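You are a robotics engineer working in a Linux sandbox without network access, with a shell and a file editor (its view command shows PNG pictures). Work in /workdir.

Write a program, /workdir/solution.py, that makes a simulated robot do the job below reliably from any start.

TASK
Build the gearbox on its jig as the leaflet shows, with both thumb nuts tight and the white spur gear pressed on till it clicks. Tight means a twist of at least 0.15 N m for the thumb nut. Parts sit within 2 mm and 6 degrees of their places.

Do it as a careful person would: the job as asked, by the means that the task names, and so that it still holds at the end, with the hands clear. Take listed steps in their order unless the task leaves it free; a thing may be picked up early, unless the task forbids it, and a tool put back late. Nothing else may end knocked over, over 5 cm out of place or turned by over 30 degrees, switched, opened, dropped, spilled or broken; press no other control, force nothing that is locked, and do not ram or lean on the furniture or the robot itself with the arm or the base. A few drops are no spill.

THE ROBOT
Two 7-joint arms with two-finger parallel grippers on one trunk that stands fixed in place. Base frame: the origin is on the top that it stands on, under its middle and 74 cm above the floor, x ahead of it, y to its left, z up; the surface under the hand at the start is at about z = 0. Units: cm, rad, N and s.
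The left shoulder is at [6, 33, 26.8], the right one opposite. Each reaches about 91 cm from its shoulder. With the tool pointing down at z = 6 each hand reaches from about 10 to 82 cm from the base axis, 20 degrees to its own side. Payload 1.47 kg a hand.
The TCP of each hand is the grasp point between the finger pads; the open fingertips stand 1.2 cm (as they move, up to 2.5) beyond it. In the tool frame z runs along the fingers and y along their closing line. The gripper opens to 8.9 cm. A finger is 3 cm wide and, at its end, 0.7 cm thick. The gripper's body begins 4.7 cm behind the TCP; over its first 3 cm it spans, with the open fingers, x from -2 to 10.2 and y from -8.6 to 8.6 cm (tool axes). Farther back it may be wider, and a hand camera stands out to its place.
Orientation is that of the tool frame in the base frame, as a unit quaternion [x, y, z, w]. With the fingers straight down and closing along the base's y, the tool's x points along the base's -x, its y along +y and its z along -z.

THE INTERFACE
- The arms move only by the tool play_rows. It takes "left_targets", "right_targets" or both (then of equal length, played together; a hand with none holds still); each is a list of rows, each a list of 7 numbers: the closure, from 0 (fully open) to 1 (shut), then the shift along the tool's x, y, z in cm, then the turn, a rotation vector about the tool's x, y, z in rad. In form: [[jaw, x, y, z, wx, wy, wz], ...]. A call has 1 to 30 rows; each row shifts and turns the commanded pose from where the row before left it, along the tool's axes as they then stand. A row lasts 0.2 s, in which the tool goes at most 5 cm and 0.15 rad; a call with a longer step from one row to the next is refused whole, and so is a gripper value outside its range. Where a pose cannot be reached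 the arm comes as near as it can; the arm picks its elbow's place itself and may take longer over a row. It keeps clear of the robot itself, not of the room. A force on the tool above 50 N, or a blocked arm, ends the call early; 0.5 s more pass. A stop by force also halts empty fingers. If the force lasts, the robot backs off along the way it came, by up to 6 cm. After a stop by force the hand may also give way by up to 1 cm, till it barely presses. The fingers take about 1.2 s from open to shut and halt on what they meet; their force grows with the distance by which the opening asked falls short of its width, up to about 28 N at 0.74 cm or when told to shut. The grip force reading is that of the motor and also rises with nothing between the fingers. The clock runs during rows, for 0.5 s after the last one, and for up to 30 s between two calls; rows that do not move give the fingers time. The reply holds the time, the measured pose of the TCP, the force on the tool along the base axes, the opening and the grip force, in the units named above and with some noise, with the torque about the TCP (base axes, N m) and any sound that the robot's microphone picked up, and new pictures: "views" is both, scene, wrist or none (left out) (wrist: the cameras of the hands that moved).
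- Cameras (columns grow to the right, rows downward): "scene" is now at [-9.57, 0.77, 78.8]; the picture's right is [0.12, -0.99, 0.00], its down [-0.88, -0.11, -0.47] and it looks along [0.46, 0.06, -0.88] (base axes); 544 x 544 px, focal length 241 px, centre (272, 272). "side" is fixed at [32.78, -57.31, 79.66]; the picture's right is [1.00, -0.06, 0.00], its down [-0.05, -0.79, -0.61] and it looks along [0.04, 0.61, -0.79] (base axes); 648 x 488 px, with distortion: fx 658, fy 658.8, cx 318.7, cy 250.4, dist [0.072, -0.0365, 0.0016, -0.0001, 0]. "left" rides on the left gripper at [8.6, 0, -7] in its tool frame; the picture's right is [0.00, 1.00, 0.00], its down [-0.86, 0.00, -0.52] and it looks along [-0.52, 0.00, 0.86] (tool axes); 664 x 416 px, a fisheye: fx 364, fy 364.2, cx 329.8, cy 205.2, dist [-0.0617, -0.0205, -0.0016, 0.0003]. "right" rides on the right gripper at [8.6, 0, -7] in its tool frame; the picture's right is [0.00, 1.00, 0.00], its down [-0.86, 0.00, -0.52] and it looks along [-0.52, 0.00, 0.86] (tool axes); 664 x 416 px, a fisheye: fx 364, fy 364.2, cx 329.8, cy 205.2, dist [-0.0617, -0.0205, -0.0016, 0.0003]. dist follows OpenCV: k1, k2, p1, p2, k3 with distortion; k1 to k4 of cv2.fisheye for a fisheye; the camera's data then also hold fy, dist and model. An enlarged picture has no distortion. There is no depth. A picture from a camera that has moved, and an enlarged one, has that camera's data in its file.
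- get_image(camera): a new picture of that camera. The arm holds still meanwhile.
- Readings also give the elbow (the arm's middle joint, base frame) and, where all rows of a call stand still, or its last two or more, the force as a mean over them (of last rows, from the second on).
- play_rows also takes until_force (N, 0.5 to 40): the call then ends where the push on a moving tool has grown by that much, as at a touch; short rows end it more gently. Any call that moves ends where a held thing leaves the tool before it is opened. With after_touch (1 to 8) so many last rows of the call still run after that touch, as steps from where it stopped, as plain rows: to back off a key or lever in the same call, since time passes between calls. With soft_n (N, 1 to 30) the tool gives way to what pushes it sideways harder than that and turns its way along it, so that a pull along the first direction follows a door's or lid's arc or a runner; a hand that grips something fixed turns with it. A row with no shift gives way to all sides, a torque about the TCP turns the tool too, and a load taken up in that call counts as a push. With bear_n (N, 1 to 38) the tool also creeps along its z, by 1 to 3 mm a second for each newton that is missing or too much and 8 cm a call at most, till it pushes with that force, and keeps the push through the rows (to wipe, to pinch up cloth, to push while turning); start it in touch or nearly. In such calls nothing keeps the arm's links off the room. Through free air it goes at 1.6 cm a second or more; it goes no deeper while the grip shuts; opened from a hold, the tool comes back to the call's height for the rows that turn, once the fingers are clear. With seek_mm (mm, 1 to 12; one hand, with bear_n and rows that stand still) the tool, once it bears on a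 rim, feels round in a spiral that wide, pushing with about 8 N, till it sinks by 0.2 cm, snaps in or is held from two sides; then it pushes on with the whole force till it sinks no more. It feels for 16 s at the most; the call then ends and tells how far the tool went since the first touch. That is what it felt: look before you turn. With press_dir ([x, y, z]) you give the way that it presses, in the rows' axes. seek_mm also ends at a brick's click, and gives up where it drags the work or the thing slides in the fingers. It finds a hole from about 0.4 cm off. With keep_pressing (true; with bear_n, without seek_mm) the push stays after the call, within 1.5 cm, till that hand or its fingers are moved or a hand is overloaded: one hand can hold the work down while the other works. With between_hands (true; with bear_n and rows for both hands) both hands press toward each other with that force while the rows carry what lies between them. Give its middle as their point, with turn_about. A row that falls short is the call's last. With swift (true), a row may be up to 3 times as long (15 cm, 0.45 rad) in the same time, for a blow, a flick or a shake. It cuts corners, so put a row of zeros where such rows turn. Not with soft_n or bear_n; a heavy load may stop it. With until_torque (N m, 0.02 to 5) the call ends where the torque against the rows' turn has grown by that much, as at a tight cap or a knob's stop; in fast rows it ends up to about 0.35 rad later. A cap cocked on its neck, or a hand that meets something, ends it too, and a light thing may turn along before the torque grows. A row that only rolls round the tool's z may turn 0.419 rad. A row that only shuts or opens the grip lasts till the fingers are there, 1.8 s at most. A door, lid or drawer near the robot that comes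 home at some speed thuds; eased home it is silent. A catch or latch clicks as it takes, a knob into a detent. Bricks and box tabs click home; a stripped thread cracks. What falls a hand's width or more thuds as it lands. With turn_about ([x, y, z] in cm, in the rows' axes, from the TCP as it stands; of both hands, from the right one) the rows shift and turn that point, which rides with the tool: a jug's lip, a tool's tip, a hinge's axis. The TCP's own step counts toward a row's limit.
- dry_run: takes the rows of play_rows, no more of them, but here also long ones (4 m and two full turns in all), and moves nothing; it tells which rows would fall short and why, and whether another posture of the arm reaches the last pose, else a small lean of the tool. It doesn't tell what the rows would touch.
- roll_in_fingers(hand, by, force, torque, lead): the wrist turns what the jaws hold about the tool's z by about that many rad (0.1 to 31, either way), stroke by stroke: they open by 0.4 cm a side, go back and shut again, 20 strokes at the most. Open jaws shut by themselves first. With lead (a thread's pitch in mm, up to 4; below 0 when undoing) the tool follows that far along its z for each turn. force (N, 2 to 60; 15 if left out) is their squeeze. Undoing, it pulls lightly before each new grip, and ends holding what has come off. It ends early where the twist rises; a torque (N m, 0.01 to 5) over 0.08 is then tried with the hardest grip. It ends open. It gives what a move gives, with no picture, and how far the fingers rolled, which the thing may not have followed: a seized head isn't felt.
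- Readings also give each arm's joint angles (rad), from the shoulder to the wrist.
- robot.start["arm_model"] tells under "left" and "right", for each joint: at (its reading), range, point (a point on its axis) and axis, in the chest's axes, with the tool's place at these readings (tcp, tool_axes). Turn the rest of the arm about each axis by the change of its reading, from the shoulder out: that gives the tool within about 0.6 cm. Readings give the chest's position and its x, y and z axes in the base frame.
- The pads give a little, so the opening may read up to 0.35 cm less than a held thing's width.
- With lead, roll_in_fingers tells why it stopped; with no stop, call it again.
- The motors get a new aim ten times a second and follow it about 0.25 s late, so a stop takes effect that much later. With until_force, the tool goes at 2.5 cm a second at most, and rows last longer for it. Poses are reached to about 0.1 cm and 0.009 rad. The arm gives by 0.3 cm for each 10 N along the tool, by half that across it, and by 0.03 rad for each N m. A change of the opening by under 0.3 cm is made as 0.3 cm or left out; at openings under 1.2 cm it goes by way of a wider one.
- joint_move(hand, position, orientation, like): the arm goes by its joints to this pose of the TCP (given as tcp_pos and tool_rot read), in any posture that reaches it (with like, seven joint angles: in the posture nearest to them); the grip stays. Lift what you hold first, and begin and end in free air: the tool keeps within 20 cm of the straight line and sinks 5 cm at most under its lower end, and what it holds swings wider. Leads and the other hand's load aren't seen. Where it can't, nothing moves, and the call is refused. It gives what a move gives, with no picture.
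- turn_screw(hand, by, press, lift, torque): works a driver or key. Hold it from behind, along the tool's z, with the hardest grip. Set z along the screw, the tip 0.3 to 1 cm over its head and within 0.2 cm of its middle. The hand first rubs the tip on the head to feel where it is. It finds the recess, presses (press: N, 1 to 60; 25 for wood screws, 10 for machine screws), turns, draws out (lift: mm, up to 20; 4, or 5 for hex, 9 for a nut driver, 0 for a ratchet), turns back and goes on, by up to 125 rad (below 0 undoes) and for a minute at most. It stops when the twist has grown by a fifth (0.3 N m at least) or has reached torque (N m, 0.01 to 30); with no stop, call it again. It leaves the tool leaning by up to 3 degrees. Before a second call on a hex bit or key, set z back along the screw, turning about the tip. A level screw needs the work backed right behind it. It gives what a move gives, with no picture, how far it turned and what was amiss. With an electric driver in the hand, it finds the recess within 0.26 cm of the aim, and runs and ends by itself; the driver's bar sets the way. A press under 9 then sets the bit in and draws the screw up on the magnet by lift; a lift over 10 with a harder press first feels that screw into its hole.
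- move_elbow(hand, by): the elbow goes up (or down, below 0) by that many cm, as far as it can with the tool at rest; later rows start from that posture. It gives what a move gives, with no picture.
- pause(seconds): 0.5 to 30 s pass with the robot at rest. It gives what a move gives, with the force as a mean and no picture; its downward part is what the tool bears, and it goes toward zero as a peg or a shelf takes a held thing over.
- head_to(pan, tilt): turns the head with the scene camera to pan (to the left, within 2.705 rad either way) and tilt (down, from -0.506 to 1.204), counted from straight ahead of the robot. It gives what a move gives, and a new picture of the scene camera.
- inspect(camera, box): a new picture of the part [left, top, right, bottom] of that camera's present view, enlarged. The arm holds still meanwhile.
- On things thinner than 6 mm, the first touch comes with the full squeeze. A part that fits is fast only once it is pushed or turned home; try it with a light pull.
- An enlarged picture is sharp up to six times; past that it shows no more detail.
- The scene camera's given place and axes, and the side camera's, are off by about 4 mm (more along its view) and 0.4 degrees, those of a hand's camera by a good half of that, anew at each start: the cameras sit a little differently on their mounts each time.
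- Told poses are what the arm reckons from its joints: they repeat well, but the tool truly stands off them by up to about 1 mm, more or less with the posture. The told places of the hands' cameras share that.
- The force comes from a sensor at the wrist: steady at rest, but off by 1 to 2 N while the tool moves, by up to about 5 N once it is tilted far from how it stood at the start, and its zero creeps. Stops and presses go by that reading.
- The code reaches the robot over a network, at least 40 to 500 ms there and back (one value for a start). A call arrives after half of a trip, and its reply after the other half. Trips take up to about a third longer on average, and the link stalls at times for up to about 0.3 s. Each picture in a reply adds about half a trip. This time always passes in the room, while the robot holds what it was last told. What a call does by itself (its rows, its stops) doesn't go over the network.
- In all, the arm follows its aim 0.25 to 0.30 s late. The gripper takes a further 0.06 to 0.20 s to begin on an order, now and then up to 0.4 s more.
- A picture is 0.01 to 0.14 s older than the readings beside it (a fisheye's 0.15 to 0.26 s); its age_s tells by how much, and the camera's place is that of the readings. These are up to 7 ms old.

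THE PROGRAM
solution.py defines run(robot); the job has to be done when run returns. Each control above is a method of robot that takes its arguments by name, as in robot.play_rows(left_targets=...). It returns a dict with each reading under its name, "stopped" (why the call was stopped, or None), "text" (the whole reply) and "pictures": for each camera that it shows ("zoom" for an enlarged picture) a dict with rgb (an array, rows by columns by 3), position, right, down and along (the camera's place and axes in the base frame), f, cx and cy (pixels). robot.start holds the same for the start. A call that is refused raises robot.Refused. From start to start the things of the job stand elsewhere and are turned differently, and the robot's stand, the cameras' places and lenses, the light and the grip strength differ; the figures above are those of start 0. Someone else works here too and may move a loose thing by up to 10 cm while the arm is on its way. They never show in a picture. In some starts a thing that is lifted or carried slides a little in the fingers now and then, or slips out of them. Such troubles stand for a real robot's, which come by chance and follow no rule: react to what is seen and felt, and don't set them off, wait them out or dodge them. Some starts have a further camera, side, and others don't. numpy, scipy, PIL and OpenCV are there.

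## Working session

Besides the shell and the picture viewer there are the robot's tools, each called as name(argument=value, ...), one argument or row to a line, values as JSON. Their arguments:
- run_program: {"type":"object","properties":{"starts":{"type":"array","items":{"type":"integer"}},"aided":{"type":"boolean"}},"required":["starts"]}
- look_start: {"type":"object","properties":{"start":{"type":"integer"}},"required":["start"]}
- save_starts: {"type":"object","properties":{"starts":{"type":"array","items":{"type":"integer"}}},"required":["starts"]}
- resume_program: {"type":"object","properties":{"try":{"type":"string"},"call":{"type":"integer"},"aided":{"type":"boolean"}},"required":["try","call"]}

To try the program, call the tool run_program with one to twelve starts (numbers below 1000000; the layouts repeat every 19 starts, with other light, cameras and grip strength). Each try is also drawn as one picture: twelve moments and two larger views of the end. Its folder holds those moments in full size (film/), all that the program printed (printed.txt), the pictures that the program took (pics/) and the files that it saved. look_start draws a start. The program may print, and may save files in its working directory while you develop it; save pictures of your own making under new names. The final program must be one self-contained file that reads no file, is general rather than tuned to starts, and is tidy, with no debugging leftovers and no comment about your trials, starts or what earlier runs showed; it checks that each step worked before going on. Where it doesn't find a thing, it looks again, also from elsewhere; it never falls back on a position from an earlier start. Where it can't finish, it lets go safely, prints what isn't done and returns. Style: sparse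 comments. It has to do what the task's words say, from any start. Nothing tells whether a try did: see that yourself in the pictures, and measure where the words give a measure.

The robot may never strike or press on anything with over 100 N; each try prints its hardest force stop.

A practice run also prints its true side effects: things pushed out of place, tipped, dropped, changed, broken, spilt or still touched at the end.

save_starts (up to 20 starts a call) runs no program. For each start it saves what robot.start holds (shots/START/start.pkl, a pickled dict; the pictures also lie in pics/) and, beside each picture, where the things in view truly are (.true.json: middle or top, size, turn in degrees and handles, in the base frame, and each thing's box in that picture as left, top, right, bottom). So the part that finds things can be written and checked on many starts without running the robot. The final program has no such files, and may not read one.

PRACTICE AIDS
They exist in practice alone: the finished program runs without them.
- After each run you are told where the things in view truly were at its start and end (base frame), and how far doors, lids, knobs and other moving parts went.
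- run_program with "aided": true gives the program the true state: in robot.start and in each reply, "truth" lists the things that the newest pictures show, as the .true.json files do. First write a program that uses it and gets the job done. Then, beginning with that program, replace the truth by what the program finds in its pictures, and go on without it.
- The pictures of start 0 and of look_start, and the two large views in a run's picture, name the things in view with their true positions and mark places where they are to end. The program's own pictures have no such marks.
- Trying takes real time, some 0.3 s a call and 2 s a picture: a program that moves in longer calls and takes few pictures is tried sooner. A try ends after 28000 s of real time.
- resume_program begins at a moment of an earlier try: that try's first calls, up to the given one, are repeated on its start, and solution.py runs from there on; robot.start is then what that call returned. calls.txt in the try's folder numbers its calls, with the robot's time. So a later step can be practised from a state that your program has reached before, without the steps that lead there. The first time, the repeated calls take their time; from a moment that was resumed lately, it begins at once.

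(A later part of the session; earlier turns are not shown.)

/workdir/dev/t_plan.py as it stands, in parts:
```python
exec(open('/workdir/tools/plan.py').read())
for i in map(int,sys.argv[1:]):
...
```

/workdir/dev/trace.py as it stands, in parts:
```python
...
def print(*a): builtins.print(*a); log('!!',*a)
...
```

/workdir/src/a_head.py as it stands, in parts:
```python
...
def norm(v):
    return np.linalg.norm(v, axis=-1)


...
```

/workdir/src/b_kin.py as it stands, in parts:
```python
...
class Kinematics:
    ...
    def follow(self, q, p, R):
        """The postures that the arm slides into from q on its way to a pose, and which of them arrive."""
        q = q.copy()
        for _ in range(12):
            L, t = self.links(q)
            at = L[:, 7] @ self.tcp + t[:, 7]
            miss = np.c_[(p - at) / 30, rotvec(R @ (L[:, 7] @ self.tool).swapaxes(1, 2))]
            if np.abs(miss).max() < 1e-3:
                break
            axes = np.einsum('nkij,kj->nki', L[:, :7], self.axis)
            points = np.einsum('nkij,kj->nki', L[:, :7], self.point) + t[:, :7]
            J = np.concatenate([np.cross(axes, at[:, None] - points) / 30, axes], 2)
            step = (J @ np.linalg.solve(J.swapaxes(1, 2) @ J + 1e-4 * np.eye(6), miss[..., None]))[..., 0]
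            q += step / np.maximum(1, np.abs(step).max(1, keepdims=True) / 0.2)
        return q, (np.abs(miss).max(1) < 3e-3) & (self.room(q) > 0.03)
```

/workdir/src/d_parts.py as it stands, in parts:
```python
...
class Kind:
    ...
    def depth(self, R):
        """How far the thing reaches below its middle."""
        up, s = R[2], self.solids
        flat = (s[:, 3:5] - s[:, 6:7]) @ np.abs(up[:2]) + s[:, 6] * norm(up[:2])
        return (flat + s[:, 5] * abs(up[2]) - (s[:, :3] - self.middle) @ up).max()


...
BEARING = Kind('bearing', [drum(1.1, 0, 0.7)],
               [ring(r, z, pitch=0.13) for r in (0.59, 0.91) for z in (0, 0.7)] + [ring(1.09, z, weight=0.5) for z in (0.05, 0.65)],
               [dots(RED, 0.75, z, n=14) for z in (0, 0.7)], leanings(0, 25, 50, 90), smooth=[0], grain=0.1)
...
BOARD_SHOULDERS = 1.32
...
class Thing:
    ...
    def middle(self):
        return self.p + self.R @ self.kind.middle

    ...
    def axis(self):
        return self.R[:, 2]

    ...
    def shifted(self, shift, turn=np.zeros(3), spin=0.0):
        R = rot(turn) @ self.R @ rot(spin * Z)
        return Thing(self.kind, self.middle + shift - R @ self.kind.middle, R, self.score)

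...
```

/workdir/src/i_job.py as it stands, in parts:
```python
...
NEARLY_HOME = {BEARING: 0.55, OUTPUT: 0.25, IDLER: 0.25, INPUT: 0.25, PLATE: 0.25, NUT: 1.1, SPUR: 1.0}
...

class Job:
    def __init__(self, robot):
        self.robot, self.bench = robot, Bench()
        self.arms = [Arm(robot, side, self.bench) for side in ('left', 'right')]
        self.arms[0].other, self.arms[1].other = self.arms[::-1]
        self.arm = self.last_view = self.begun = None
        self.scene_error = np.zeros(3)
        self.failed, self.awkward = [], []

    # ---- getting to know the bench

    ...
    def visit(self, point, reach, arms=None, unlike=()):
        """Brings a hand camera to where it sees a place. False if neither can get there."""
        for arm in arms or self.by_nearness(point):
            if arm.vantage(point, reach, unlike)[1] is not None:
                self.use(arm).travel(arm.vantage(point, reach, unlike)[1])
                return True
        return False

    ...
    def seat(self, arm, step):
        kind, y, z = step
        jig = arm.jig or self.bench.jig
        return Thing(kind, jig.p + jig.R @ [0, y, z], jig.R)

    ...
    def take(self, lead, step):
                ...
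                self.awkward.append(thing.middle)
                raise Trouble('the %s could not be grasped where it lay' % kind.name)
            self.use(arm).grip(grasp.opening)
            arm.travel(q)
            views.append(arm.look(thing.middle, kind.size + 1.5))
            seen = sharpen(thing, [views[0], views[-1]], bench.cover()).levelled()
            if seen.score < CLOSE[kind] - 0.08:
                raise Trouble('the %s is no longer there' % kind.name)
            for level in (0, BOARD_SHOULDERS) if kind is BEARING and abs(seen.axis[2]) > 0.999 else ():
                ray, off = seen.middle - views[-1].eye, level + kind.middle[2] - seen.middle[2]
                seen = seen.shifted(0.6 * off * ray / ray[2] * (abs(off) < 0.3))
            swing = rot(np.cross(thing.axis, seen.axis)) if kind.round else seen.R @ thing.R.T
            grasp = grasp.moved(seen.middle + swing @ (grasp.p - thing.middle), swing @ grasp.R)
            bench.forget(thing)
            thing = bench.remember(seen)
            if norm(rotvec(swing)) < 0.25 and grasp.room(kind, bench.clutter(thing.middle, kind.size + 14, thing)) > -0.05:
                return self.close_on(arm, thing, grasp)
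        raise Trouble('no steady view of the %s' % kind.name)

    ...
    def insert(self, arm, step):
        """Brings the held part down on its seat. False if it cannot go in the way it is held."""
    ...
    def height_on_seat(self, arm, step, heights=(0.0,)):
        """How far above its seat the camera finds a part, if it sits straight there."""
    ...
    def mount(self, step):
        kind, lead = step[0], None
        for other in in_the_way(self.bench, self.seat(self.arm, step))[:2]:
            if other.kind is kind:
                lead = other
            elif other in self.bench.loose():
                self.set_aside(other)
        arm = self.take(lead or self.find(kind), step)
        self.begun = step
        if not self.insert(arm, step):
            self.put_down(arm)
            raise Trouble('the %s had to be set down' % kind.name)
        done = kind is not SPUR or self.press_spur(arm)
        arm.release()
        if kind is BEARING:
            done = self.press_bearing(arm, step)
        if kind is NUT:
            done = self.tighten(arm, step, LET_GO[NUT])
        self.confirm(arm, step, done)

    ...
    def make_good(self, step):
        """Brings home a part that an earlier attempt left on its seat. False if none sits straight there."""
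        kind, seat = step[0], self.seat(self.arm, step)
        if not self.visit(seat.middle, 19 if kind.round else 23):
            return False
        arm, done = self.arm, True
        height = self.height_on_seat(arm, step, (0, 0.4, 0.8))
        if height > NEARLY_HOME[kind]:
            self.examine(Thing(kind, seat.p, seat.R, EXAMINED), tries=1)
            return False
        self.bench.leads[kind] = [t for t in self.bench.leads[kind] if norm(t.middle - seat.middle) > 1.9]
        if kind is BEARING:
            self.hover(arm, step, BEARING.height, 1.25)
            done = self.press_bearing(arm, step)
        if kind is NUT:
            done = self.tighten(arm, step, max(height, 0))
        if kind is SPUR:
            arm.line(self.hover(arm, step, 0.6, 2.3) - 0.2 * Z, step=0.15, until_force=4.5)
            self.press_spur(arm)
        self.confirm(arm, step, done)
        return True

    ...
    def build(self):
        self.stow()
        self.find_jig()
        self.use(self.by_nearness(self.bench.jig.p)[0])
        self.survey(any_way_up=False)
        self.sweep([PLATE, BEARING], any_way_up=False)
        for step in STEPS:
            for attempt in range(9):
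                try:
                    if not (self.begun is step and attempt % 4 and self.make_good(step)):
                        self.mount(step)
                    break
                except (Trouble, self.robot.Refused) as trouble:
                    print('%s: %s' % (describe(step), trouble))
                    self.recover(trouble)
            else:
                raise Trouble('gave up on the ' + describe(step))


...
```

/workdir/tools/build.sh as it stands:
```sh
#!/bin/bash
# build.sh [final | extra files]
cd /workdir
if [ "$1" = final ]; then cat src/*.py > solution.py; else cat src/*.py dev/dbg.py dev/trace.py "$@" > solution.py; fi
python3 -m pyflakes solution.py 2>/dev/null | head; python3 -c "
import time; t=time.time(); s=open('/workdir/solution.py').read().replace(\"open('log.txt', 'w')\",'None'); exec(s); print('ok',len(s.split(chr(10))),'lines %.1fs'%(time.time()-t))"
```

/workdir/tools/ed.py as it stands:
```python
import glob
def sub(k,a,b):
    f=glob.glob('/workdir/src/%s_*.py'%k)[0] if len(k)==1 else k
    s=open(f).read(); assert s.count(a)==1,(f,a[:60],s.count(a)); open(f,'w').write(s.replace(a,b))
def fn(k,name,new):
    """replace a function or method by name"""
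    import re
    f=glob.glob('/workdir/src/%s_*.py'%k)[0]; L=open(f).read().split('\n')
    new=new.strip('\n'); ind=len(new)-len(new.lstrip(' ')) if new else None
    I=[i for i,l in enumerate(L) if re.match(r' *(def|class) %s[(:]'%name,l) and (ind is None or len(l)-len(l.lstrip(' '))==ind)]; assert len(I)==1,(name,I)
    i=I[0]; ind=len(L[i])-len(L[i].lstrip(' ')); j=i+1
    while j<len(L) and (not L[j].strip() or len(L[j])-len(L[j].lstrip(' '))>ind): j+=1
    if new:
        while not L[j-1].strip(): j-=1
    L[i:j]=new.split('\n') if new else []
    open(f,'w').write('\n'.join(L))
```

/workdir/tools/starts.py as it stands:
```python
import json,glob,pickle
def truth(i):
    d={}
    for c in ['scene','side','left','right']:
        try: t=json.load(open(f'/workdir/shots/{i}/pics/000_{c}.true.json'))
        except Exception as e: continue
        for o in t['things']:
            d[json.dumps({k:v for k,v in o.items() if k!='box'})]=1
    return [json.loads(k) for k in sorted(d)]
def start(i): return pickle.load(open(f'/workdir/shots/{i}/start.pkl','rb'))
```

```bash
cd /workdir && W=150 tools/lg 027_start1 967 993; grep -n "def sharpen" -B1 -A22 src/e_vision.py; grep -n "def locate" -A28 src/e_vision.py; grep -n "def depth" -A8 src/d_parts.py; grep -n "def levelled" -A10 src/d_parts.py
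```

```text
!! left thumb nut: no loose thumb nut was found
> recover
 [585] t1424 l [4.79 8.31 15.81] f [-0.4 0.3 0.3] w 2.68 
> make_good
 [586] t1426 jm l [25.76 39.08 16.14]
> in_place thumb nut
 pic587 assembly: d [0.07 0.04 -0.] yaw -0.0009
 height_on_seat: 0.59 thumb[24.48 38.76 7.53] t1 s0.73 TRUE d[-0.02 0.16 0.03] t0
 [588] t1428 l [25.78 39.1 16.16] f [-0.5 0.3 0.3] w 3.0 
 [589] t1429 l [25.78 39.1 16.16] f [-0.5 0.3 0.4] w 3.0 
 [590] t1430 jm l [24.46 38.74 10.7]
 pic591 assembly: d [0.03 -0.03 -0.02] yaw -0.0008
 [592] t1432 l [24.49 38.74 9.7] f [-0.6 0.4 0.5] w 3.0 {uf4.5}
 [593] t1495 roll_ l [24.48 38.67 9.54] f [-0.5 0. 0.6] w 2.96 {by: 25, force: 15, torque: 0.2, lead: 1.0} fingers rolled: 19.024 strokes: 7
 [594] t1555 roll_ l [24.44 38.62 9.35] f [-0.8 0.1 0.4] w 2.96 {by: 25, force: 15, torque: 0.2, lead: 1.0} fingers rolled: 15.708 strokes: 6
 [595] t1590 roll_ l [24.48 38.65 9.23] f [-0.5 -0.1 0.2] w 3.0 {by: 25, force: 15, torque: 0.2, lead: 1.0} fingers rolled: 3.194 strokes: 4 the twist
 tighten: True
 [596] t1591 l [24.49 38.64 10.66] f [-0.5 -0.1 0.1] w 3.0 
 [597] t1592 l [24.46 38.63 15.43] f [-0.4 0. 0.2] w 3.0 
> in_place thumb nut
 pic598 assembly: d [0.08 0. -0.] yaw -0.0009
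 height_on_seat: 0.10 thumb[24.55 38.71 7.04] t1 s0.63 TRUE d[0.05 0.11 0.14] t0
 make_good: True
> MOUNT spur gear
334-
335:def sharpen(thing, views, cover):
336-    """Fits a thing to all pictures, then closely to the last: the arm stands a little differently for each."""
337-    ray, depth = frame(thing.middle - views[-1].eye, X), 0.3
338-    if len(views) > 1:
339-        thing, depth = refine(refine(thing, views, cover), views[-1:], cover, [0.12, 0.12] + [0.02] * 4, ray), 0.05
340-    thing = settle(thing, views[-1:], [0.15, 0.15, depth] + [0.1] * 3, cover, ray, (0.14, 0.1, 0.07, 0.05, 0.04))
341-    if thing.kind in (BEARING, NUT) and thing.axis[2] < 0:
342-        thing = thing.shifted(0, PI * thing.R[:, 0])
343-    return rated(thing, views[-1], cover)
344-
345-
346-def locate(lead, view, radius, heights, cover):
347-    """The best match for a thing near where it was thought to be."""
348-    kind, views = lead.kind, [view]
349-    axes = frame(lead.middle - view.eye, X) if kind.round else np.eye(3)
350-    spread = [0.15, 0.15, 0.4, 0.15, 0.15, 0.15] if kind.round else [0.15, 0.15, 0.15, 0.05, 0.08, 0.03]
351-    found, tilts = [lead], np.round([R[2, 2] for R in kind.attitudes], 2)
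352-    for tilt in np.unique(tilts):
353-        found += guesses(kind, views, lead.middle, radius, np.array(kind.attitudes)[tilts == tilt], heights, 3)
354-    found = [climb(t, views, spread, kind.grain * np.array([1, 1, 0.8, 0.7]), cover, axes, 100) for t in found]
355-    found = [refine(t, views, cover, spread, axes) for t in sorted(found, key=lambda t: -t.score)[:10]]
356-    best = max(found, key=lambda t: t.score)
357-    widest = best.p + best.R @ kind.solids[kind.solids[:, 3].argmax(), :3]
346:def locate(lead, view, radius, heights, cover):
347-    """The best match for a thing near where it was thought to be."""
348-    kind, views = lead.kind, [view]
349-    axes = frame(lead.middle - view.eye, X) if kind.round else np.eye(3)
350-    spread = [0.15, 0.15, 0.4, 0.15, 0.15, 0.15] if kind.round else [0.15, 0.15, 0.15, 0.05, 0.08, 0.03]
351-    found, tilts = [lead], np.round([R[2, 2] for R in kind.attitudes], 2)
352-    for tilt in np.unique(tilts):
353-        found += guesses(kind, views, lead.middle, radius, np.array(kind.attitudes)[tilts == tilt], heights, 3)
354-    found = [climb(t, views, spread, kind.grain * np.array([1, 1, 0.8, 0.7]), cover, axes, 100) for t in found]
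355-    found = [refine(t, views, cover, spread, axes) for t in sorted(found, key=lambda t: -t.score)[:10]]
356-    best = max(found, key=lambda t: t.score)
357-    widest = best.p + best.R @ kind.solids[kind.solids[:, 3].argmax(), :3]
358-    over = rot(PI * best.R[:, 1])
359-    found += [refine(t, views, cover, spread, axes) for t in (best, best.carried(widest - over @ widest, over))]
360-    found = [sharpen(t, views, cover) for t in found if t.score > best.score - 0.15]
361-    return max(found, key=lambda t: t.score + 0.03 * t.axis[2])
94:    def depth(self, R):
95-        """How far the thing reaches below its middle."""
96-        up, s = R[2], self.solids
97-        flat = (s[:, 3:5] - s[:, 6:7]) @ np.abs(up[:2]) + s[:, 6] * norm(up[:2])
98-        return (flat + s[:, 5] * abs(up[2]) - (s[:, :3] - self.middle) @ up).max()
99-
100-
101-def shafted_gear(name, colour, z0, z1, pinion=False):
102-    solids, edges = [drum(0.4, 0, 4.2), drum(0.61, 0.6, 2.9), drum(2.69, z0, z1)], [shaft_edges(4.2)]
186:    def levelled(self):
187-        """The thing set upright, if it nearly is."""
188-        return self.shifted(0, np.cross(self.axis, Z)) if tilt_of(self.axis) < 0.06 else self
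189-
190-    def features(self, view, cover=None):
191-        """The edges that a camera sees, which of them spin with the thing, and its paint; in its own axes."""
192-        kind, eye = self.kind, (view.eye - self.p) @ self.R
193-        edges = np.vstack([kind.pattern, kind.edges, kind.sides(eye)])
194-        halo = kind.halo[~hidden(kind.halo[:, :3], 2 * kind.halo[:, :3] - eye, kind.solids, -0.15)]
195-        paint = np.r_[kind.paint, halo]
196-        if kind is INPUT:  # Bare steel looks grey only where it mirrors the ceiling.
```

```bash
cd /workdir && cat > /tmp/e.py <<'E'
import sys; sys.path.insert(0,'/workdir/tools')
from ed import *
sub('i','''            for level in (0, BOARD_SHOULDERS) if kind is BEARING and abs(seen.axis[2]) > 0.999 else ():
                ray, off = seen.middle - views[-1].eye, level + kind.middle[2] - seen.middle[2]
                seen = seen.shifted(0.6 * off * ray / ray[2] * (abs(off) < 0.3))
''','''            seen = grounded(seen, seen.middle - views[-1].eye)
''')
sub('i','''

class Job:''','''

def grounded(thing, ray):
    """Slides a part along the line of sight toward the bench or the board that it seems to rest on."""
    for level in (0, BOARD_SHOULDERS) if thing.kind is BEARING and abs(thing.axis[2]) > 0.999 else (0,):
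        sunk = level + thing.kind.depth(thing.R) - thing.middle[2]
        if sunk > -0.3 and (sunk < 0.3 or not level):
            return thing.shifted(max(0.6 * sunk, sunk - 0.12) * ray / ray[2])
    return thing


class Job:''')
sub('i','''        kind, seat = step[0], self.seat(self.arm, step)
        if not self.visit(seat.middle, 19 if kind.round else 23):
            return False
        arm, done = self.arm, True
        height = self.height_on_seat(arm, step, (0, 0.4, 0.8))
        if height > NEARLY_HOME[kind]:
''','''        kind, seat = step[0], self.seat(self.arm, step)
        self.mends += 1
        arms = sorted(self.arms, key=lambda a: norm(a.kin.shoulder - seat.p), reverse=self.mends == 2)
        if not self.visit(seat.middle, 19 if kind.round else 23, arms if self.mends > 1 else None):
            return False
        arm, done = self.arm, True
        height = self.height_on_seat(arm, step, (0, 0.4, 0.8))
        if height > NEARLY_HOME[kind] or self.mends > 3:
''')
sub('i',"        self.begun = step\n","        self.begun, self.mends = step, 0\n")
sub('i',"        self.failed, self.awkward = [], []\n","        self.failed, self.awkward, self.mends = [], [], 0\n")
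sub('i','''            for attempt in range(9):
                try:
                    if not (self.begun is step and attempt % 4 and self.make_good(step)):
''','''            for _ in range(12):
                try:
                    if not (self.begun is step and self.make_good(step)):
''')
E
python3 /tmp/e.py; grep -n "def make_good" -A28 src/i_job.py
```

```text
504:    def make_good(self, step):
505-        """Brings home a part that an earlier attempt left on its seat. False if none sits straight there."""
506-        kind, seat = step[0], self.seat(self.arm, step)
507-        self.mends += 1
508-        arms = sorted(self.arms, key=lambda a: norm(a.kin.shoulder - seat.p), reverse=self.mends == 2)
509-        if not self.visit(seat.middle, 19 if kind.round else 23, arms if self.mends > 1 else None):
510-            return False
511-        arm, done = self.arm, True
512-        height = self.height_on_seat(arm, step, (0, 0.4, 0.8))
513-        if height > NEARLY_HOME[kind] or self.mends > 3:
514-            self.examine(Thing(kind, seat.p, seat.R, EXAMINED), tries=1)
515-            return False
516-        self.bench.leads[kind] = [t for t in self.bench.leads[kind] if norm(t.middle - seat.middle) > 1.9]
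517-        if kind is BEARING:
518-            self.hover(arm, step, BEARING.height, 1.25)
519-            done = self.press_bearing(arm, step)
520-        if kind is NUT:
521-            done = self.tighten(arm, step, max(height, 0))
522-        if kind is SPUR:
523-            arm.line(self.hover(arm, step, 0.6, 2.3) - 0.2 * Z, step=0.15, until_force=4.5)
524-            self.press_spur(arm)
525-        self.confirm(arm, step, done)
526-        return True
527-
528-    def recover(self, trouble):
529-        """Empties the working hand, brings it into free air and looks for what it has lost."""
530-        for arm in [self.arm] * 4 if self.arm else ():
531-            try:
532-                if isinstance(trouble, Lost):
```

```bash
cd /workdir && tools/build.sh && tail -qn1 runs/027_start*/log.txt
```

```text
ok 2076 lines 0.5s
!! ok 2076 lines 0.5s
real 1398
real 2197
real 1530
real 1607
```

run_program(
  starts=[2,4,7,14,16,5],
  aided=true,
)

```text
start 2: the program ran to its end; ended at 1349 s after 394 calls; force stops 0; side effects: none; picture: runs/028_start2/film.png
truly, at the start (base frame, cm): gearbox bearing middle [13.4, 59.1, 1.7], turned -82.0 degrees; gearbox bearing middle [18.1, 59.8, 1.7], turned -82.0 degrees; gearbox bearing middle [22.9, 60.5, 1.7], turned -82.0 degrees; gearbox bearing middle [14.0, 54.4, 1.7], turned -82.0 degrees; gearbox bearing middle [18.8, 55.0, 1.7], turned -82.0 degrees; gearbox bearing middle [23.5, 55.7, 1.7], turned -82.0 degrees; output gear middle [47.1, 16.8, 2.1], turned -119.0 degrees; idler gear middle [9.8, 13.9, 2.1], turned -168.0 degrees; input gear middle [23.2, 43.2, 2.6], turned 135.0 degrees; top plate middle [40.2, 35.1, 0.5], turned -111.0 degrees; thumb nut middle [17.2,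 36.3, 0.6], turned -160.0 degrees; thumb nut middle [37.9, 56.0, 0.6], turned 163.0 degrees; spur gear middle [24.2, 32.4, 1.3], turned 117.0 degrees; light bar middle [45.5, -5.0, 1.1], turned 0.0 degrees; clamp nut middle [40.0, -8.0, 0.6], turned -90.0 degrees; sand board middle [29.0, -1.1, 1.7], turned 0.0 degrees
truly, at the end (base frame, cm): gearbox bearing middle [29.5, 39.6, 6.2], turned -112.0 degrees; gearbox bearing middle [29.5, 36.0, 6.2], turned -111.0 degrees; gearbox bearing middle [29.6, 32.4, 6.2], turned -112.0 degrees; gearbox bearing middle [29.5, 39.6, 2.8], turned -128.0 degrees; gearbox bearing middle [29.5, 36.0, 2.8], turned -112.0 degrees; gearbox bearing middle [29.5, 32.4, 2.8], turned -128.0 degrees; output gear middle [29.6, 32.4, 4.6], turned -143.0 degrees; idler gear middle [29.5, 36.0, 4.6], turned -162.0 degrees; input gear middle [29.5, 39.6, 5.1], turned 162.0 degrees; top plate middle [29.6, 36.0, 5.9], turned -90.0 degrees; thumb nut middle [29.5, 28.4, 6.9], turned -156.0 degrees; thumb nut middle [29.5, 43.6, 6.9], turned 122.0 degrees; spur gear middle [29.5, 39.6, 7.4], turned 28.0 degrees
top plate: the top plate could not be grasped where it lay
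top plate: the top plate could not be grasped where it lay
spur gear: the spur gear is no longer there
spur gear: the spur gear is no longer there
spur gear: the spur gear had to be set down

start 4: the program ran to its end; ended at 1620 s after 518 calls; force stops 0; side effects: none; picture: runs/028_start4/film.png
truly, at the start (base frame, cm): gearbox bearing middle [10.1, 22.4, 1.7], turned -118.0 degrees; gearbox bearing middle [14.3, 20.1, 1.7], turned -118.0 degrees; gearbox bearing middle [18.6, 17.9, 1.7], turned -118.0 degrees; gearbox bearing middle [7.9, 18.1, 1.7], turned -118.0 degrees; gearbox bearing middle [12.1, 15.9, 1.7], turned -118.0 degrees; gearbox bearing middle [16.3, 13.6, 1.7], turned -118.0 degrees; output gear middle [12.0, -17.1, 2.1], turned -148.0 degrees; idler gear middle [31.2, -2.0, 1.8], turned -156.0 degrees; input gear middle [38.3, 5.1, 2.6], turned -159.0 degrees; top plate middle [35.2, 6.2, 0.5], turned -84.0 degrees; thumb nut middle [36.7, 21.8, 0.6], turned 148.0 degrees; thumb nut middle [15.4, -9.6, 0.6], turned -88.0 degrees; spur gear middle [38.0, -13.2, 0.8], turned -86.0 degrees; gearbox leaflet middle [56.1, 7.6, 13.3], turned -84.0 degrees; gear block middle [26.3, -19.0, 0.6], turned -90.0 degrees; bearing board middle [13.2, 18.0, 0.8], turned -118.0 degrees
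truly, at the end (base frame, cm): gearbox bearing middle [24.5, 4.6, 6.2], turned -113.0 degrees; gearbox bearing middle [24.5, -2.6, 6.2], turned -98.0 degrees; gearbox bearing middle [24.5, 1.0, 2.8], turned -143.0 degrees; gearbox bearing middle [24.5, 1.0, 6.2], turned -129.0 degrees; gearbox bearing middle [24.5, 4.6, 2.8], turned -148.0 degrees; gearbox bearing middle [24.5, -2.6, 2.8], turned -173.0 degrees; output gear middle [24.5, -2.6, 4.6], turned -173.0 degrees; idler gear middle [24.5, 1.0, 4.6], turned -174.0 degrees; input gear middle [24.5, 4.6, 5.1], turned -171.0 degrees; top plate middle [24.5, 1.0, 5.9], turned -91.0 degrees; thumb nut middle [24.5, 8.6, 6.9], turned 118.0 degrees; thumb nut middle [24.5, -6.6, 6.9], turned -116.0 degrees; spur gear middle [24.5, 4.6, 7.4], turned -62.0 degrees
output gear: the output gear is no longer there
output gear: the output gear is not where it was
top plate: the top plate slipped out
upper input bearing: the bearing had to be set down
upper input bearing: the bearing slipped out

start 7: the program did not end by itself; ended at 46 s after 29 calls; force stops 0; side effects: none; picture: runs/028_start7/film.png
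truly, at the start (base frame, cm): gearbox bearing middle [28.0, 29.1, 1.7], turned -96.0 degrees; gearbox bearing middle [32.8, 28.6, 1.7], turned -96.0 degrees; gearbox bearing middle [37.5, 28.1, 1.7], turned -96.0 degrees; gearbox bearing middle [27.5, 24.3, 1.7], turned -96.0 degrees; gearbox bearing middle [32.3, 23.8, 1.7], turned -96.0 degrees; gearbox bearing middle [37.1, 23.4, 1.7], turned -96.0 degrees; output gear middle [45.9, -22.1, 2.1], turned -179.0 degrees; idler gear middle [17.2, -6.0, 2.1], turned -21.0 degrees; input gear middle [7.2, -6.9, 2.6], turned -75.0 degrees; top plate middle [43.5, 7.0, 0.5], turned -85.0 degrees; thumb nut middle [21.3, 9.9, 0.6], turned -119.0 degrees; thumb nut middle [17.9, -20.0, 0.6], turned -156.0 degrees; spur gear middle [22.7, 3.7, 0.8], turned 34.0 degrees; gear block middle [31.3, -14.0, 0.6], turned -90.0 degrees; gearbox leaflet middle [60.6, 3.5, 13.3], turned -88.0 degrees; bearing board middle [32.5, 26.2, 0.8], turned -96.0 degrees
truly, at the end (base frame, cm): gearbox bearing middle [28.0, 29.1, 1.7], turned -96.0 degrees; gearbox bearing middle [32.8, 28.6, 1.7], turned -96.0 degrees; gearbox bearing middle [37.5, 28.1, 1.7], turned -96.0 degrees; gearbox bearing middle [27.5, 24.3, 1.7], turned -96.0 degrees; gearbox bearing middle [32.3, 23.8, 1.7], turned -96.0 degrees; gearbox bearing middle [37.1, 23.4, 1.7], turned -96.0 degrees; output gear middle [45.9, -22.1, 2.1], turned -179.0 degrees; idler gear middle [17.2, -6.0, 2.1], turned -21.0 degrees; input gear middle [7.2, -6.9, 2.6], turned -75.0 degrees; top plate middle [43.5, 7.0, 0.5], turned -85.0 degrees; thumb nut middle [21.3, 9.9, 0.6], turned -119.0 degrees; thumb nut middle [17.9, -20.0, 0.6], turned -156.0 degrees; spur gear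 middle [22.7, 3.7, 0.8], turned 34.0 degrees

start 14: the program ran to its end; ended at 699 s after 302 calls; force stops 0; side effects: none; picture: runs/028_start14/film.png
truly, at the start (base frame, cm): gearbox bearing middle [14.4, 20.1, 1.7], turned -98.0 degrees; gearbox bearing middle [19.1, 19.4, 1.7], turned -98.0 degrees; gearbox bearing middle [23.9, 18.7, 1.7], turned -98.0 degrees; gearbox bearing middle [13.7, 15.4, 1.7], turned -98.0 degrees; gearbox bearing middle [18.4, 14.7, 1.7], turned -98.0 degrees; gearbox bearing middle [23.2, 14.0, 1.7], turned -98.0 degrees; output gear middle [34.6, -2.6, 2.1], turned 175.0 degrees; idler gear middle [21.8, 3.3, 2.1], turned 75.0 degrees; input gear middle [9.2, -10.8, 2.6], turned -98.0 degrees; top plate middle [40.5, -4.0, 0.5], turned -87.0 degrees; thumb nut middle [33.2, 28.2, 0.6], turned -78.0 degrees; thumb nut middle [45.1, 8.9, 0.6], turned 59.0 degrees; spur gear middle [19.1, -33.0, 0.8], turned -112.0 degrees; gearbox leaflet middle [60.0, -10.8, 13.3], turned -93.0 degrees; gear block middle [31.3, -24.0, 0.6], turned -90.0 degrees; sand board middle [29.0, -41.1, 1.7], turned 0.0 degrees
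truly, at the end (base frame, cm): gearbox bearing middle [29.5, -7.6, 6.2], turned -158.0 degrees; gearbox bearing middle [29.5, -4.0, 6.2], turned -114.0 degrees; gearbox bearing middle [29.5, -0.4, 2.8], turned -158.0 degrees; gearbox bearing middle [13.7, 15.4, 1.7], turned -98.0 degrees; gearbox bearing middle [29.5, -4.0, 2.8], turned -127.0 degrees; gearbox bearing middle [29.5, -7.6, 2.8], turned -142.0 degrees; output gear middle [29.5, -7.6, 4.6], turned -176.0 degrees; idler gear middle [29.5, -4.0, 4.6], turned 68.0 degrees; input gear middle [29.5, -0.3, 5.1], turned -135.0 degrees; top plate middle [29.5, -4.0, 5.9], turned -90.0 degrees; thumb nut middle [33.2, 28.2, 0.6], turned -78.0 degrees; thumb nut middle [45.1, 8.9, 0.6], turned 59.0 degrees; spur gear middle [19.1, -33.0, 0.8], turned -112.0 degrees
upper output bearing: the bearing could not be grasped where it lay
upper input bearing: the bearing could not be grasped where it lay
upper input bearing: the bearing could not be grasped where it lay
upper input bearing: the bearing could not be grasped where it lay
upper input bearing: the bearing could not be grasped where it lay
upper input bearing: the bearing could not be grasped where it lay
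upper input bearing: the bearing could not be grasped where it lay
upper input bearing: the bearing could not be grasped where it lay
upper input bearing: the bearing could not be grasped where it lay
upper input bearing: the bearing could not be grasped where it lay
upper input bearing: the bearing could not be grasped where it lay
upper input bearing: the bearing could not be grasped where it lay
upper input bearing: the bearing could not be grasped where it lay
Stopped: gave up on the upper input bearing. Not done: upper input bearing, right thumb nut, left thumb nut, spur gear.

start 16: the program ran to its end; ended at 993 s after 546 calls; force stops 0; side effects: none; picture: runs/028_start16/film.png
truly, at the start (base frame, cm): gearbox bearing middle [4.3, 13.8, 1.7], turned -54.0 degrees; gearbox bearing middle [8.1, 16.6, 1.7], turned -54.0 degrees; gearbox bearing middle [12.0, 19.4, 1.7], turned -54.0 degrees; gearbox bearing middle [7.1, 9.9, 1.7], turned -54.0 degrees; gearbox bearing middle [11.0, 12.7, 1.7], turned -54.0 degrees; gearbox bearing middle [14.8, 15.5, 1.7], turned -54.0 degrees; output gear middle [6.3, -21.1, 2.1], turned 101.0 degrees; idler gear middle [29.7, -18.9, 2.1], turned -98.0 degrees; input gear middle [7.5, 4.1, 2.6], turned 70.0 degrees; top plate middle [31.4, 2.7, 0.5], turned -90.0 degrees; thumb nut middle [32.5, 24.7, 0.6], turned 35.0 degrees; thumb nut middle [35.7, -9.0, 0.6], turned -3.0 degrees; spur gear middle [29.9, -27.9, 0.8], turned 144.0 degrees; gearbox leaflet middle [50.1, -1.6, 13.3], turned -88.0 degrees; light bar middle [35.5, -40.0, 1.1], turned 0.0 degrees; clamp nut middle [30.0, -43.0, 0.6], turned -90.0 degrees
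truly, at the end (base frame, cm): gearbox bearing middle [4.3, 13.8, 1.7], turned -54.0 degrees; gearbox bearing middle [19.5, -2.6, 6.2], turned -23.0 degrees; gearbox bearing middle [12.0, 19.4, 1.7], turned -54.0 degrees; gearbox bearing middle [19.5, 1.0, 2.7], turned -80.0 degrees; gearbox bearing middle [19.5, -2.6, 2.8], turned -38.0 degrees; gearbox bearing middle [19.5, 4.6, 2.8], turned -98.0 degrees; output gear middle [19.5, -2.6, 4.6], turned 67.0 degrees; idler gear middle [19.5, 1.0, 4.6], turned -110.0 degrees; input gear middle [19.5, 4.6, 5.1], turned 60.0 degrees; top plate middle [19.5, 1.0, 5.9], turned -90.0 degrees; thumb nut middle [32.5, 24.7, 0.6], turned 35.0 degrees; thumb nut middle [35.7, -9.0, 0.6], turned -3.0 degrees; spur gear middle [29.9, -27.9, 0.8], turned 144.0 degrees
output gear: the right arm refuses a posture
output gear: the right arm refuses a posture
upper idler bearing: the left arm refuses a posture
upper idler bearing: the left arm refuses a posture
upper idler bearing: the left arm refuses a posture
upper idler bearing: the left arm refuses a posture
upper idler bearing: the left arm refuses a posture
upper idler bearing: the left arm refuses a posture
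upper idler bearing: the left arm refuses a posture
upper idler bearing: the left arm refuses a posture
upper idler bearing: the left arm refuses a posture
upper idler bearing: the left arm refuses a posture
upper idler bearing: the left arm refuses a posture
upper idler bearing: the left arm refuses a posture
Stopped: gave up on the upper idler bearing. Not done: upper idler bearing, upper input bearing, right thumb nut, left thumb nut, spur gear.

start 5: the program ran to its end; ended at 1145 s after 399 calls; force stops 0; side effects: none; picture: runs/028_start5/film.png
truly, at the start (base frame, cm): gearbox bearing middle [25.2, 18.5, 1.7], turned -55.0 degrees; gearbox bearing middle [29.1, 21.2, 1.7], turned -55.0 degrees; gearbox bearing middle [33.0, 24.0, 1.7], turned -55.0 degrees; gearbox bearing middle [27.9, 14.5, 1.7], turned -55.0 degrees; gearbox bearing middle [31.8, 17.3, 1.7], turned -55.0 degrees; gearbox bearing middle [35.8, 20.1, 1.7], turned -55.0 degrees; output gear middle [21.5, -13.1, 2.1], turned 132.0 degrees; idler gear middle [45.0, -22.4, 2.1], turned 172.0 degrees; input gear middle [37.6, 3.7, 2.6], turned 176.0 degrees; top plate middle [44.4, -0.2, 0.5], turned 81.0 degrees; thumb nut middle [19.2, -0.5, 0.6], turned -173.0 degrees; thumb nut middle [23.0, 7.2, 0.6], turned 84.0 degrees; spur gear middle [45.3, -10.5, 1.3], turned 104.0 degrees; bearing board middle [30.5, 19.3, 0.8], turned -55.0 degrees; gearbox leaflet middle [60.9, -7.7, 13.3], turned -88.0 degrees; gear block middle [31.3, -24.0, 0.6], turned -90.0 degrees
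truly, at the end (base frame, cm): gearbox bearing middle [29.5, -0.4, 2.8], turned -113.0 degrees; gearbox bearing middle [29.5, -4.0, 6.2], turned -40.0 degrees; gearbox bearing middle [29.5, -0.4, 6.2], turned -83.0 degrees; gearbox bearing middle [29.5, -7.6, 2.8], turned -82.0 degrees; gearbox bearing middle [29.5, -4.0, 2.8], turned -87.0 degrees; gearbox bearing middle [29.5, -7.6, 6.2], turned -94.0 degrees; output gear middle [29.5, -7.6, 4.6], turned 103.0 degrees; idler gear middle [29.5, -4.0, 4.6], turned -171.0 degrees; input gear middle [29.5, -0.4, 5.1], turned -176.0 degrees; top plate middle [29.6, -4.0, 5.9], turned 90.0 degrees; thumb nut middle [29.5, -11.6, 6.9], turned 158.0 degrees; thumb nut middle [29.5, 3.6, 6.9], turned 40.0 degrees; spur gear middle [29.5, -0.4, 7.4], turned -166.0 degrees
left thumb nut: the grasp of the thumb nut failed
```

```bash
cd /workdir; tail -n 14 runs/028_start7/log.txt | cut -c1-250; cat runs/028_start7/printed.txt | tail; tail -n 3 runs/028_start7/calls.txt | cut -c1-300; ls runs/028_start7 | grep -v pkl;  tail -qn1 runs/028_start*/log.txt | cut -c1-100; free -m; dmesg 2>/dev/null | tail -3
```

```text
   [16] t37 jm l [37.7   8.18 27.65] [ 0.41 -0.38  0.23  2.3   0.08  1.06 -1.72]
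   [17] t39 jm l [39.06 16.12 44.1 ] [ 0.3  -0.55  0.13  2.02  0.04  1.38 -1.14]
   [18] t40 jm l [31.97 25.79 57.89] [ 0.16 -0.73  0.06  1.74  0.02  1.68 -0.56]
   [19] t43 jm l [17.66 32.98 66.13] [-0.   -0.9  -0.    1.45  0.    2.   -0.  ]
   [20] pic scene survey
   [21] pic scene survey
   [22] pic scene survey
   [23] pic scene survey
   [24] pic scene survey
   [25] pic scene survey
   [26] pic scene survey
   [27] pic scene survey
   [28] pic scene survey
   [29] pic scene survey
27 45.6 s inspect
28 45.9 s inspect
29 46.2 s inspect
calls.txt
film
film.png
log.txt
pics
printed.txt
solution.py
real 1075
real 1589
real 2036
real 2684
real 1689
   [29] pic scene survey
               total        used        free      shared  buff/cache   available
Mem:            3984         372        3357          13         482        3612
Swap:              0           0           0
```

```bash
cd /workdir && grep -n '!!\|MOUNT' runs/028_start16/log.txt | cut -c1-120 | sed -n '4,20p'; n=$(grep -n 'MOUNT output gear' runs/028_start16/log.txt | head -1 | cut -d: -f1); Q=1 W=230 tools/lg 028_start16 $n $((n+50))
```

```text
166:> MOUNT output gear
196:!! output gear: the right arm refuses a posture
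199:> MOUNT output gear
222:!! output gear: the right arm refuses a posture
225:> MOUNT output gear
264:> MOUNT idler gear
305:> MOUNT input gear
344:> MOUNT top plate
381:> MOUNT upper output bearing
427:> MOUNT upper idler bearing
474:!! upper idler bearing: the left arm refuses a posture
477:> MOUNT upper idler bearing
500:!! upper idler bearing: the left arm refuses a posture
503:> MOUNT upper idler bearing
528:!! upper idler bearing: the left arm refuses a posture
531:> MOUNT upper idler bearing
557:!! upper idler bearing: the left arm refuses a posture
> MOUNT output gear
> take outpu[6.37 -21.29 2.13] t7 s0.81
 plan_grasp: left 2.84 hold 0 open 2.2 direct 1 pitch 0.40 tilt 0.52
 plan_grasp: right 2.27 hold 0 open 2.2 direct 1 pitch 0.40 tilt 0.52
 [106] t232 jm r [15.43 2.2 15.3] [1.07 -0.26 0.21 2.53 0.13 0.86 2.14]
 [107] t234 jm r [11.88 -0.58 17.01] [1.01 -0.43 0.33 2.61 0.25 0.96 1.75]
 [108] t236 jm r [8.95 -3.55 17.58] [0.93 -0.61 0.47 2.69 0.39 1.06 1.35]
 [109] t237 jm r [6.83 -6.48 16.98] [0.88 -0.79 0.57 2.77 0.51 1.15 0.96]
 [110] t239 jm r [5.64 -9.18 15.54] [0.84 -0.96 0.67 2.85 0.63 1.23 0.58]
 [111] t240 jm r [5.49 -11.52 13.64] [0.76 -1.16 0.81 2.93 0.77 1.35 0.17]
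 REFUSED joint_move it found no way there; nothing moved [0.66 -1.5 1.01 3.09 1. 1.53 -0.6]
 REFUSED joint_move it found no way there; nothing moved [0.71 -1.33 0.91 3.01 0.89 1.44 -0.22]
 [112] t242 jm r [5.8 -12.57 12.53] [0.76 -1.22 0.83 2.97 0.81 1.37 0.]
 REFUSED joint_move it found no way there; nothing moved [0.71 -1.33 0.91 3.01 0.89 1.44 -0.22]
 [113] t244 jm r [5.78 -12.55 15.56] [0.74 -1.25 0.74 2.91 0.72 1.45 0.01]
 REFUSED joint_move it found no way there; nothing moved [0.66 -1.5 1.01 3.09 1. 1.53 -0.6]
 REFUSED joint_move it found no way there; nothing moved [0.7 -1.37 0.87 3. 0.86 1.49 -0.29]
 [114] t245 jm r [5.83 -13.2 13.95] [0.76 -1.28 0.78 2.96 0.77 1.45 -0.12]
 REFUSED joint_move it found no way there; nothing moved [0.7 -1.37 0.87 3. 0.86 1.49 -0.29]
 [115] t247 jm r [5.97 -13.54 13.17] [0.71 -1.35 0.84 2.98 0.83 1.49 -0.22]
 REFUSED joint_move it found no way there; nothing moved [0.7 -1.37 0.87 3. 0.86 1.49 -0.29]
 [116] t249 jm r [6.11 -13.72 12.79] [0.74 -1.32 0.83 2.99 0.81 1.45 -0.23]
 REFUSED joint_move it found no way there; nothing moved [0.7 -1.37 0.87 3. 0.86 1.49 -0.29]
 REFUSED joint_move it found no way there; nothing moved [0.61 -1.53 0.87 3.03 0.87 1.6 -0.61]
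 REFUSED joint_move it found no way there; nothing moved [0.67 -1.42 0.85 3.01 0.84 1.53 -0.42]
 REFUSED joint_move it found no way there; nothing moved [0.71 -1.37 0.84 3. 0.83 1.49 -0.33]
 [117] t251 jm r [6.36 -13.87 12.82] [0.74 -1.31 0.82 3. 0.8 1.44 -0.26]
 REFUSED joint_move it found no way there; nothing moved [0.71 -1.37 0.84 3. 0.83 1.49 -0.33]
 [118] t252 jm r [6.48 -13.93 12.83] [0.75 -1.32 0.81 3. 0.79 1.44 -0.27]
 REFUSED joint_move it found no way there; nothing moved [0.71 -1.37 0.84 3. 0.83 1.49 -0.33]
!! output gear: the right arm refuses a posture
> recover
 [119] t254 r [6.51 -13.93 12.81] f [0.2 -0.1 0.2] w 1.29 
> MOUNT output gear
> take outpu[6.37 -21.29 2.13] t7 s0.81
 plan_grasp: left 2.84 hold 0 open 2.2 direct 1 pitch 0.40 tilt 0.52
 plan_grasp: right 2.04 hold 0 open 2.2 direct 1 pitch 0.20 tilt 0.31
 [120] t286 jm r [7.6 -20.59 30.77] [2.43 -1.44 -0.31 2.59 -0.34 1.97 -1.41]
 [121] t288 jm r [9.31 -20.44 22.36] [2.27 -1.61 -0.46 2.85 -0.47 1.9 -1.49]
 REFUSED joint_move it found no way there; nothing moved [2.25 -1.85 -0.64 3.09 -0.65 1.89 -1.45]
 [122] t290 jm r [8.91 -20.58 18.36] [2.21 -1.7 -0.53 2.97 -0.54 1.86 -1.51]
 REFUSED joint_move it found no way there; nothing moved [2.25 -1.85 -0.64 3.09 -0.65 1.89 -1.45]
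 REFUSED joint_move it found no way there; nothing moved [2.23 -1.78 -0.59 3.03 -0.59 1.88 -1.48]
 [123] t291 jm r [8.68 -20.61 17.37] [2.16 -1.7 -0.54 3.01 -0.54 1.83 -1.55]
 REFUSED joint_move it found no way there; nothing moved [2.23 -1.78 -0.59 3.03 -0.59 1.88 -1.48]
 REFUSED joint_move it found no way there; nothing moved [2.33 -1.78 -0.54 3. -0.56 1.9 -1.41]
 REFUSED joint_move it found no way there; nothing moved [2.24 -1.74 -0.54 3. -0.55 1.87 -1.48]
 REFUSED joint_move it found no way there; nothing moved [2.2 -1.72 -0.54 3.01 -0.54 1.85 -1.52]
 [124] t294 jm r [8.55 -20.61 17.39] [2.13 -1.68 -0.52 3.01 -0.52 1.81 -1.58]
 REFUSED joint_move it found no way there; nothing moved [2.2 -1.72 -0.54 3.01 -0.54 1.85 -1.52]
 REFUSED joint_move it found no way there; nothing moved [2.16 -1.7 -0.53 3.01 -0.53 1.83 -1.55]
```

```bash
cd /workdir && sed -n 50,117p src/b_kin.py; python3 -c "
import pickle,sys
sys.path.insert(0,'tools')
from starts import start
s=start(0); print(s['arm_model']['left']['range'])"; Q=1 W=200 tools/lg 028_start16 427 476 | grep -v "^ REF" | tail -22;  Q=1 W=200 tools/lg 028_start16 427 900 | grep  "^ REF" | awk '{print $10,$11,$12,$13,$14,$15,$16}' | awk 'NR%9==0' | head -20
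```

```text
    def links(self, q):
        """Rotation and shift of each link, for any array of postures."""
        turns = rot(self.axis * q[..., None])
        R, t = [np.broadcast_to(np.eye(3), q.shape[:-1] + (3, 3))], [np.zeros(q.shape[:-1] + (3,))]
        for k in range(7):
            R.append(R[k] @ turns[..., k, :, :])
            t.append(t[k] + (R[k] - R[k + 1]) @ self.point[k])
        return np.stack(R, -3), np.stack(t, -2)

    def pose(self, q):
        R, t = self.links(q)
        return R[..., 7, :, :] @ self.tcp + t[..., 7, :], R[..., 7, :, :] @ self.tool

    def body(self, q, hand):
        """Middles and radii of the links' balls, followed by the hand's."""
        R, t = self.links(q)
        arm = np.einsum('...kij,kj->...ki', R[..., self.owner, :, :], self.balls[:, :3]) + t[..., self.owner, :]
        local = hand[:, :3] @ self.tool.T + self.tcp
        tool = np.einsum('...ij,kj->...ki', R[..., 7, :, :], local) + t[..., 7:, :]
        return np.concatenate([arm, tool], -2), np.r_[self.balls[:, 3], hand[:, 3]]

    def postures(self, p, R):
        """All postures that reach a pose with the wrist bent the usual way, in steps of the last joint."""
        a = self.axis
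        q7 = np.tile(np.linspace(-2.95, 2.95, 119), 2)
        branch = np.repeat([1, -1], 119)[:, None]
        R6 = R @ self.tool.T @ rot(-q7[:, None] * a[6])
        reach = p + R6 @ (self.point[5] - self.tcp) - self.shoulder
        upper, fore = self.point[3] - self.shoulder, self.point[5] - self.point[3]
        c, s = upper @ fore, upper @ np.cross(a[3], fore)
        bend = (dot(reach, reach) - upper @ upper - fore @ fore) / 2 / np.hypot(c, s)
        q4 = np.arctan2(s, c) + np.arccos(np.clip(bend, -1, 1))
        R4 = rot(q4[:, None] * a[3])
        home, a5, a6 = unit(upper + R4 @ fore), R4 @ a[4], R6 @ a[5]
        across = unit(reach) - dot(unit(reach), a6)[:, None] * a6
        k = (dot(home, a5) / np.maximum(norm(across), 1e-6))[:, None]
        forearm = k * unit(across) + branch * np.sqrt(np.clip(1 - k * k, 0, 1)) * np.cross(a6, unit(across))
        R3 = frame(reach, forearm) @ frame(home, a5).swapaxes(1, 2)
        q1, q2 = np.arctan2(R3[:, 1, 2], R3[:, 0, 2]), np.arccos(np.clip(R3[:, 2, 2], -1, 1))
        q3 = np.arctan2(R3[:, 2, 1], -R3[:, 2, 0])
        wrist = (R3 @ R4).swapaxes(1, 2) @ R6
        m, n = wrist @ a[5], a[4] @ wrist
        q5 = np.arctan2(m @ np.cross(a[4], a[5]), m @ a[5])
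        q6 = -np.arctan2(n @ np.cross(a[5], a[4]), n @ a[4])
        sense = np.sign([a[0, 2], a[1, 1], a[2, 2], 1, 1, 1, 1])
        real = (np.abs(bend) < 0.995) & (np.abs(k[:, 0]) < 1)
        q = np.vstack([np.stack([wrap(q1 + f), g * q2, wrap(q3 + f), q4, q5, q6, q7], 1)[real] * sense
                       for f, g in ((0, 1), (PI, -1))])
        return q[(self.room(q) > 0.06) & (q[:, 5] > 0.15)]

    def room(self, q):
        return np.minimum(q - self.limits[:, 0], self.limits[:, 1] - q).min(-1)

    def follow(self, q, p, R):
        """The postures that the arm slides into from q on its way to a pose, and which of them arrive."""
        q = q.copy()
        for _ in range(12):
            L, t = self.links(q)
            at = L[:, 7] @ self.tcp + t[:, 7]
            miss = np.c_[(p - at) / 30, rotvec(R @ (L[:, 7] @ self.tool).swapaxes(1, 2))]
            if np.abs(miss).max() < 1e-3:
                break
            axes = np.einsum('nkij,kj->nki', L[:, :7], self.axis)
            points = np.einsum('nkij,kj->nki', L[:, :7], self.point) + t[:, :7]
            J = np.concatenate([np.cross(axes, at[:, None] - points) / 30, axes], 2)
            step = (J @ np.linalg.solve(J.swapaxes(1, 2) @ J + 1e-4 * np.eye(6), miss[..., None]))[..., 0]
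            q += step / np.maximum(1, np.abs(step).max(1, keepdims=True) / 0.2)
        return q, (np.abs(miss).max(1) < 3e-3) & (self.room(q) > 0.03)
[[-3.05433, 3.05433], [-2.02458, 2.05949], [-3.05433, 3.05433], [-0.05236, 3.15905], [-3.05433, 3.05433], [-1.65806, 3.10669], [-3.05433, 3.05433]]
 [238] t657 jm r [32.76 -20.79 59.96] [0.26 -0.62 0.05 1.62 0.11 1.7 0.37]
 [239] t659 jm r [17.68 -33. 66.14] [0. -0.9 0. 1.45 0. 2. 0.]
 [240] t660 l [17.66 32.99 66.18] f [0.6 -0.7 -0.5] w 8.87 
 [241] t662 jm l [34.69 10.27 43.77] [0.35 -0.58 0.24 2.03 0.09 1.38 -1.15]
 [242] t665 jm l [19.47 0.89 12.] [0.72 -0.26 0.46 2.63 0.17 0.76 -2.3]
 pic243 [244] t668 jm l [19.47 0.89 12.] [0.68 -0.27 0.5 2.63 0.18 0.76 -0.78]
 pic245 [246] t671 jm l [19.47 0.89 12.] [0.69 -0.27 0.49 2.63 0.18 0.76 0.77]
 pic247 [248] t674 jm l [19.47 0.89 12.] [0.66 -0.27 0.52 2.62 0.19 0.76 2.3]
 pic249 use: left [19.49 1.05 0.] [0.06 0.09 0.19] mount [0.04 0.02 -0.05 0.62 0.07 0.][0.27 0.34 0.29 0.28]
 [250] t679 l [19.45 0.89 11.99] f [0.5 0. -0.8] w 3.57 
 [251] t681 jm l [16.38 6.07 13.96] [0.56 -0.57 0.66 2.72 0.37 0.98 1.48]
 [252] t683 jm l [13.85 11.14 13.68] [0.49 -0.86 0.78 2.82 0.53 1.19 0.68]
 [253] t685 jm l [12.33 15.62 11.99] [0.42 -1.12 0.89 2.92 0.68 1.39 -0.1]
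 [254] t687 jm l [12.07 16.62 11.51] [0.42 -1.17 0.9 2.95 0.7 1.42 -0.28]
 [255] t689 jm l [12.09 16.72 14.51] [0.44 -1.18 0.78 2.9 0.59 1.49 -0.26]
 [256] t691 jm l [11.58 17.91 12.09] [0.37 -1.3 0.91 2.96 0.73 1.55 -0.58]
 [257] t693 jm l [11.55 18.01 11.79] [0.38 -1.3 0.92 2.97 0.73 1.54 -0.61]
 [258] t694 jm l [12.08 19.16 12.65] [0.24 -1.5 0.94 2.96 0.78 1.71 -0.97]
 [259] t697 jm l [12.03 19.15 12.51] [0.24 -1.49 0.95 2.96 0.78 1.71 -0.97]
!! upper idler bearing: the left arm refuses a posture
> recover
 [260] t698 l [12.07 19.15 12.54] f [0.4 -0.2 -1.] w 3.57 
[0.28 -1.46 1.07 3.01 0.89 1.64 -0.95]
[0.21 -1.72 0.94 2.99 0.87 1.87 -1.27]
[0.23 -1.78 0.95 3.02 0.96 1.87 -1.01]
[0.25 -1.79 1. 3.1 1.01 1.81 -0.5]
[0.32 -1.69 0.9 2.98 0.9 1.79 -0.35]
[0.25 -1.83 1.11 2.9 1.1 1.84 -0.62]
[0.3 -1.7 0.98 2.96 0.95 1.76 -0.71]
[0.28 -1.72 0.92 2.98 0.91 1.79 -0.87]
[0.3 -1.74 0.91 3. 0.92 1.85 -1.36]
[0.2 -1.73 0.9 2.97 1.04 1.77 -0.78]
[0.43 -1.75 0.84 3.03 0.94 1.6 -0.67]
[0.27 -1.82 0.87 3. 0.93 1.83 -1.19]
[0.34 -1.71 0.97 3.1 0.97 1.73 -0.94]
[0.33 -1.66 0.83 3.01 0.85 1.73 -0.96]
[0.33 -1.65 0.81 3.01 0.84 1.68 -0.88]
[0.32 -1.72 0.87 3.03 0.89 1.76 -1.05]
[0.23 -1.95 1.04 3.08 1.06 1.97 -1.55]
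[0.25 -1.79 1. 3.1 1.01 1.81 -0.5]
```

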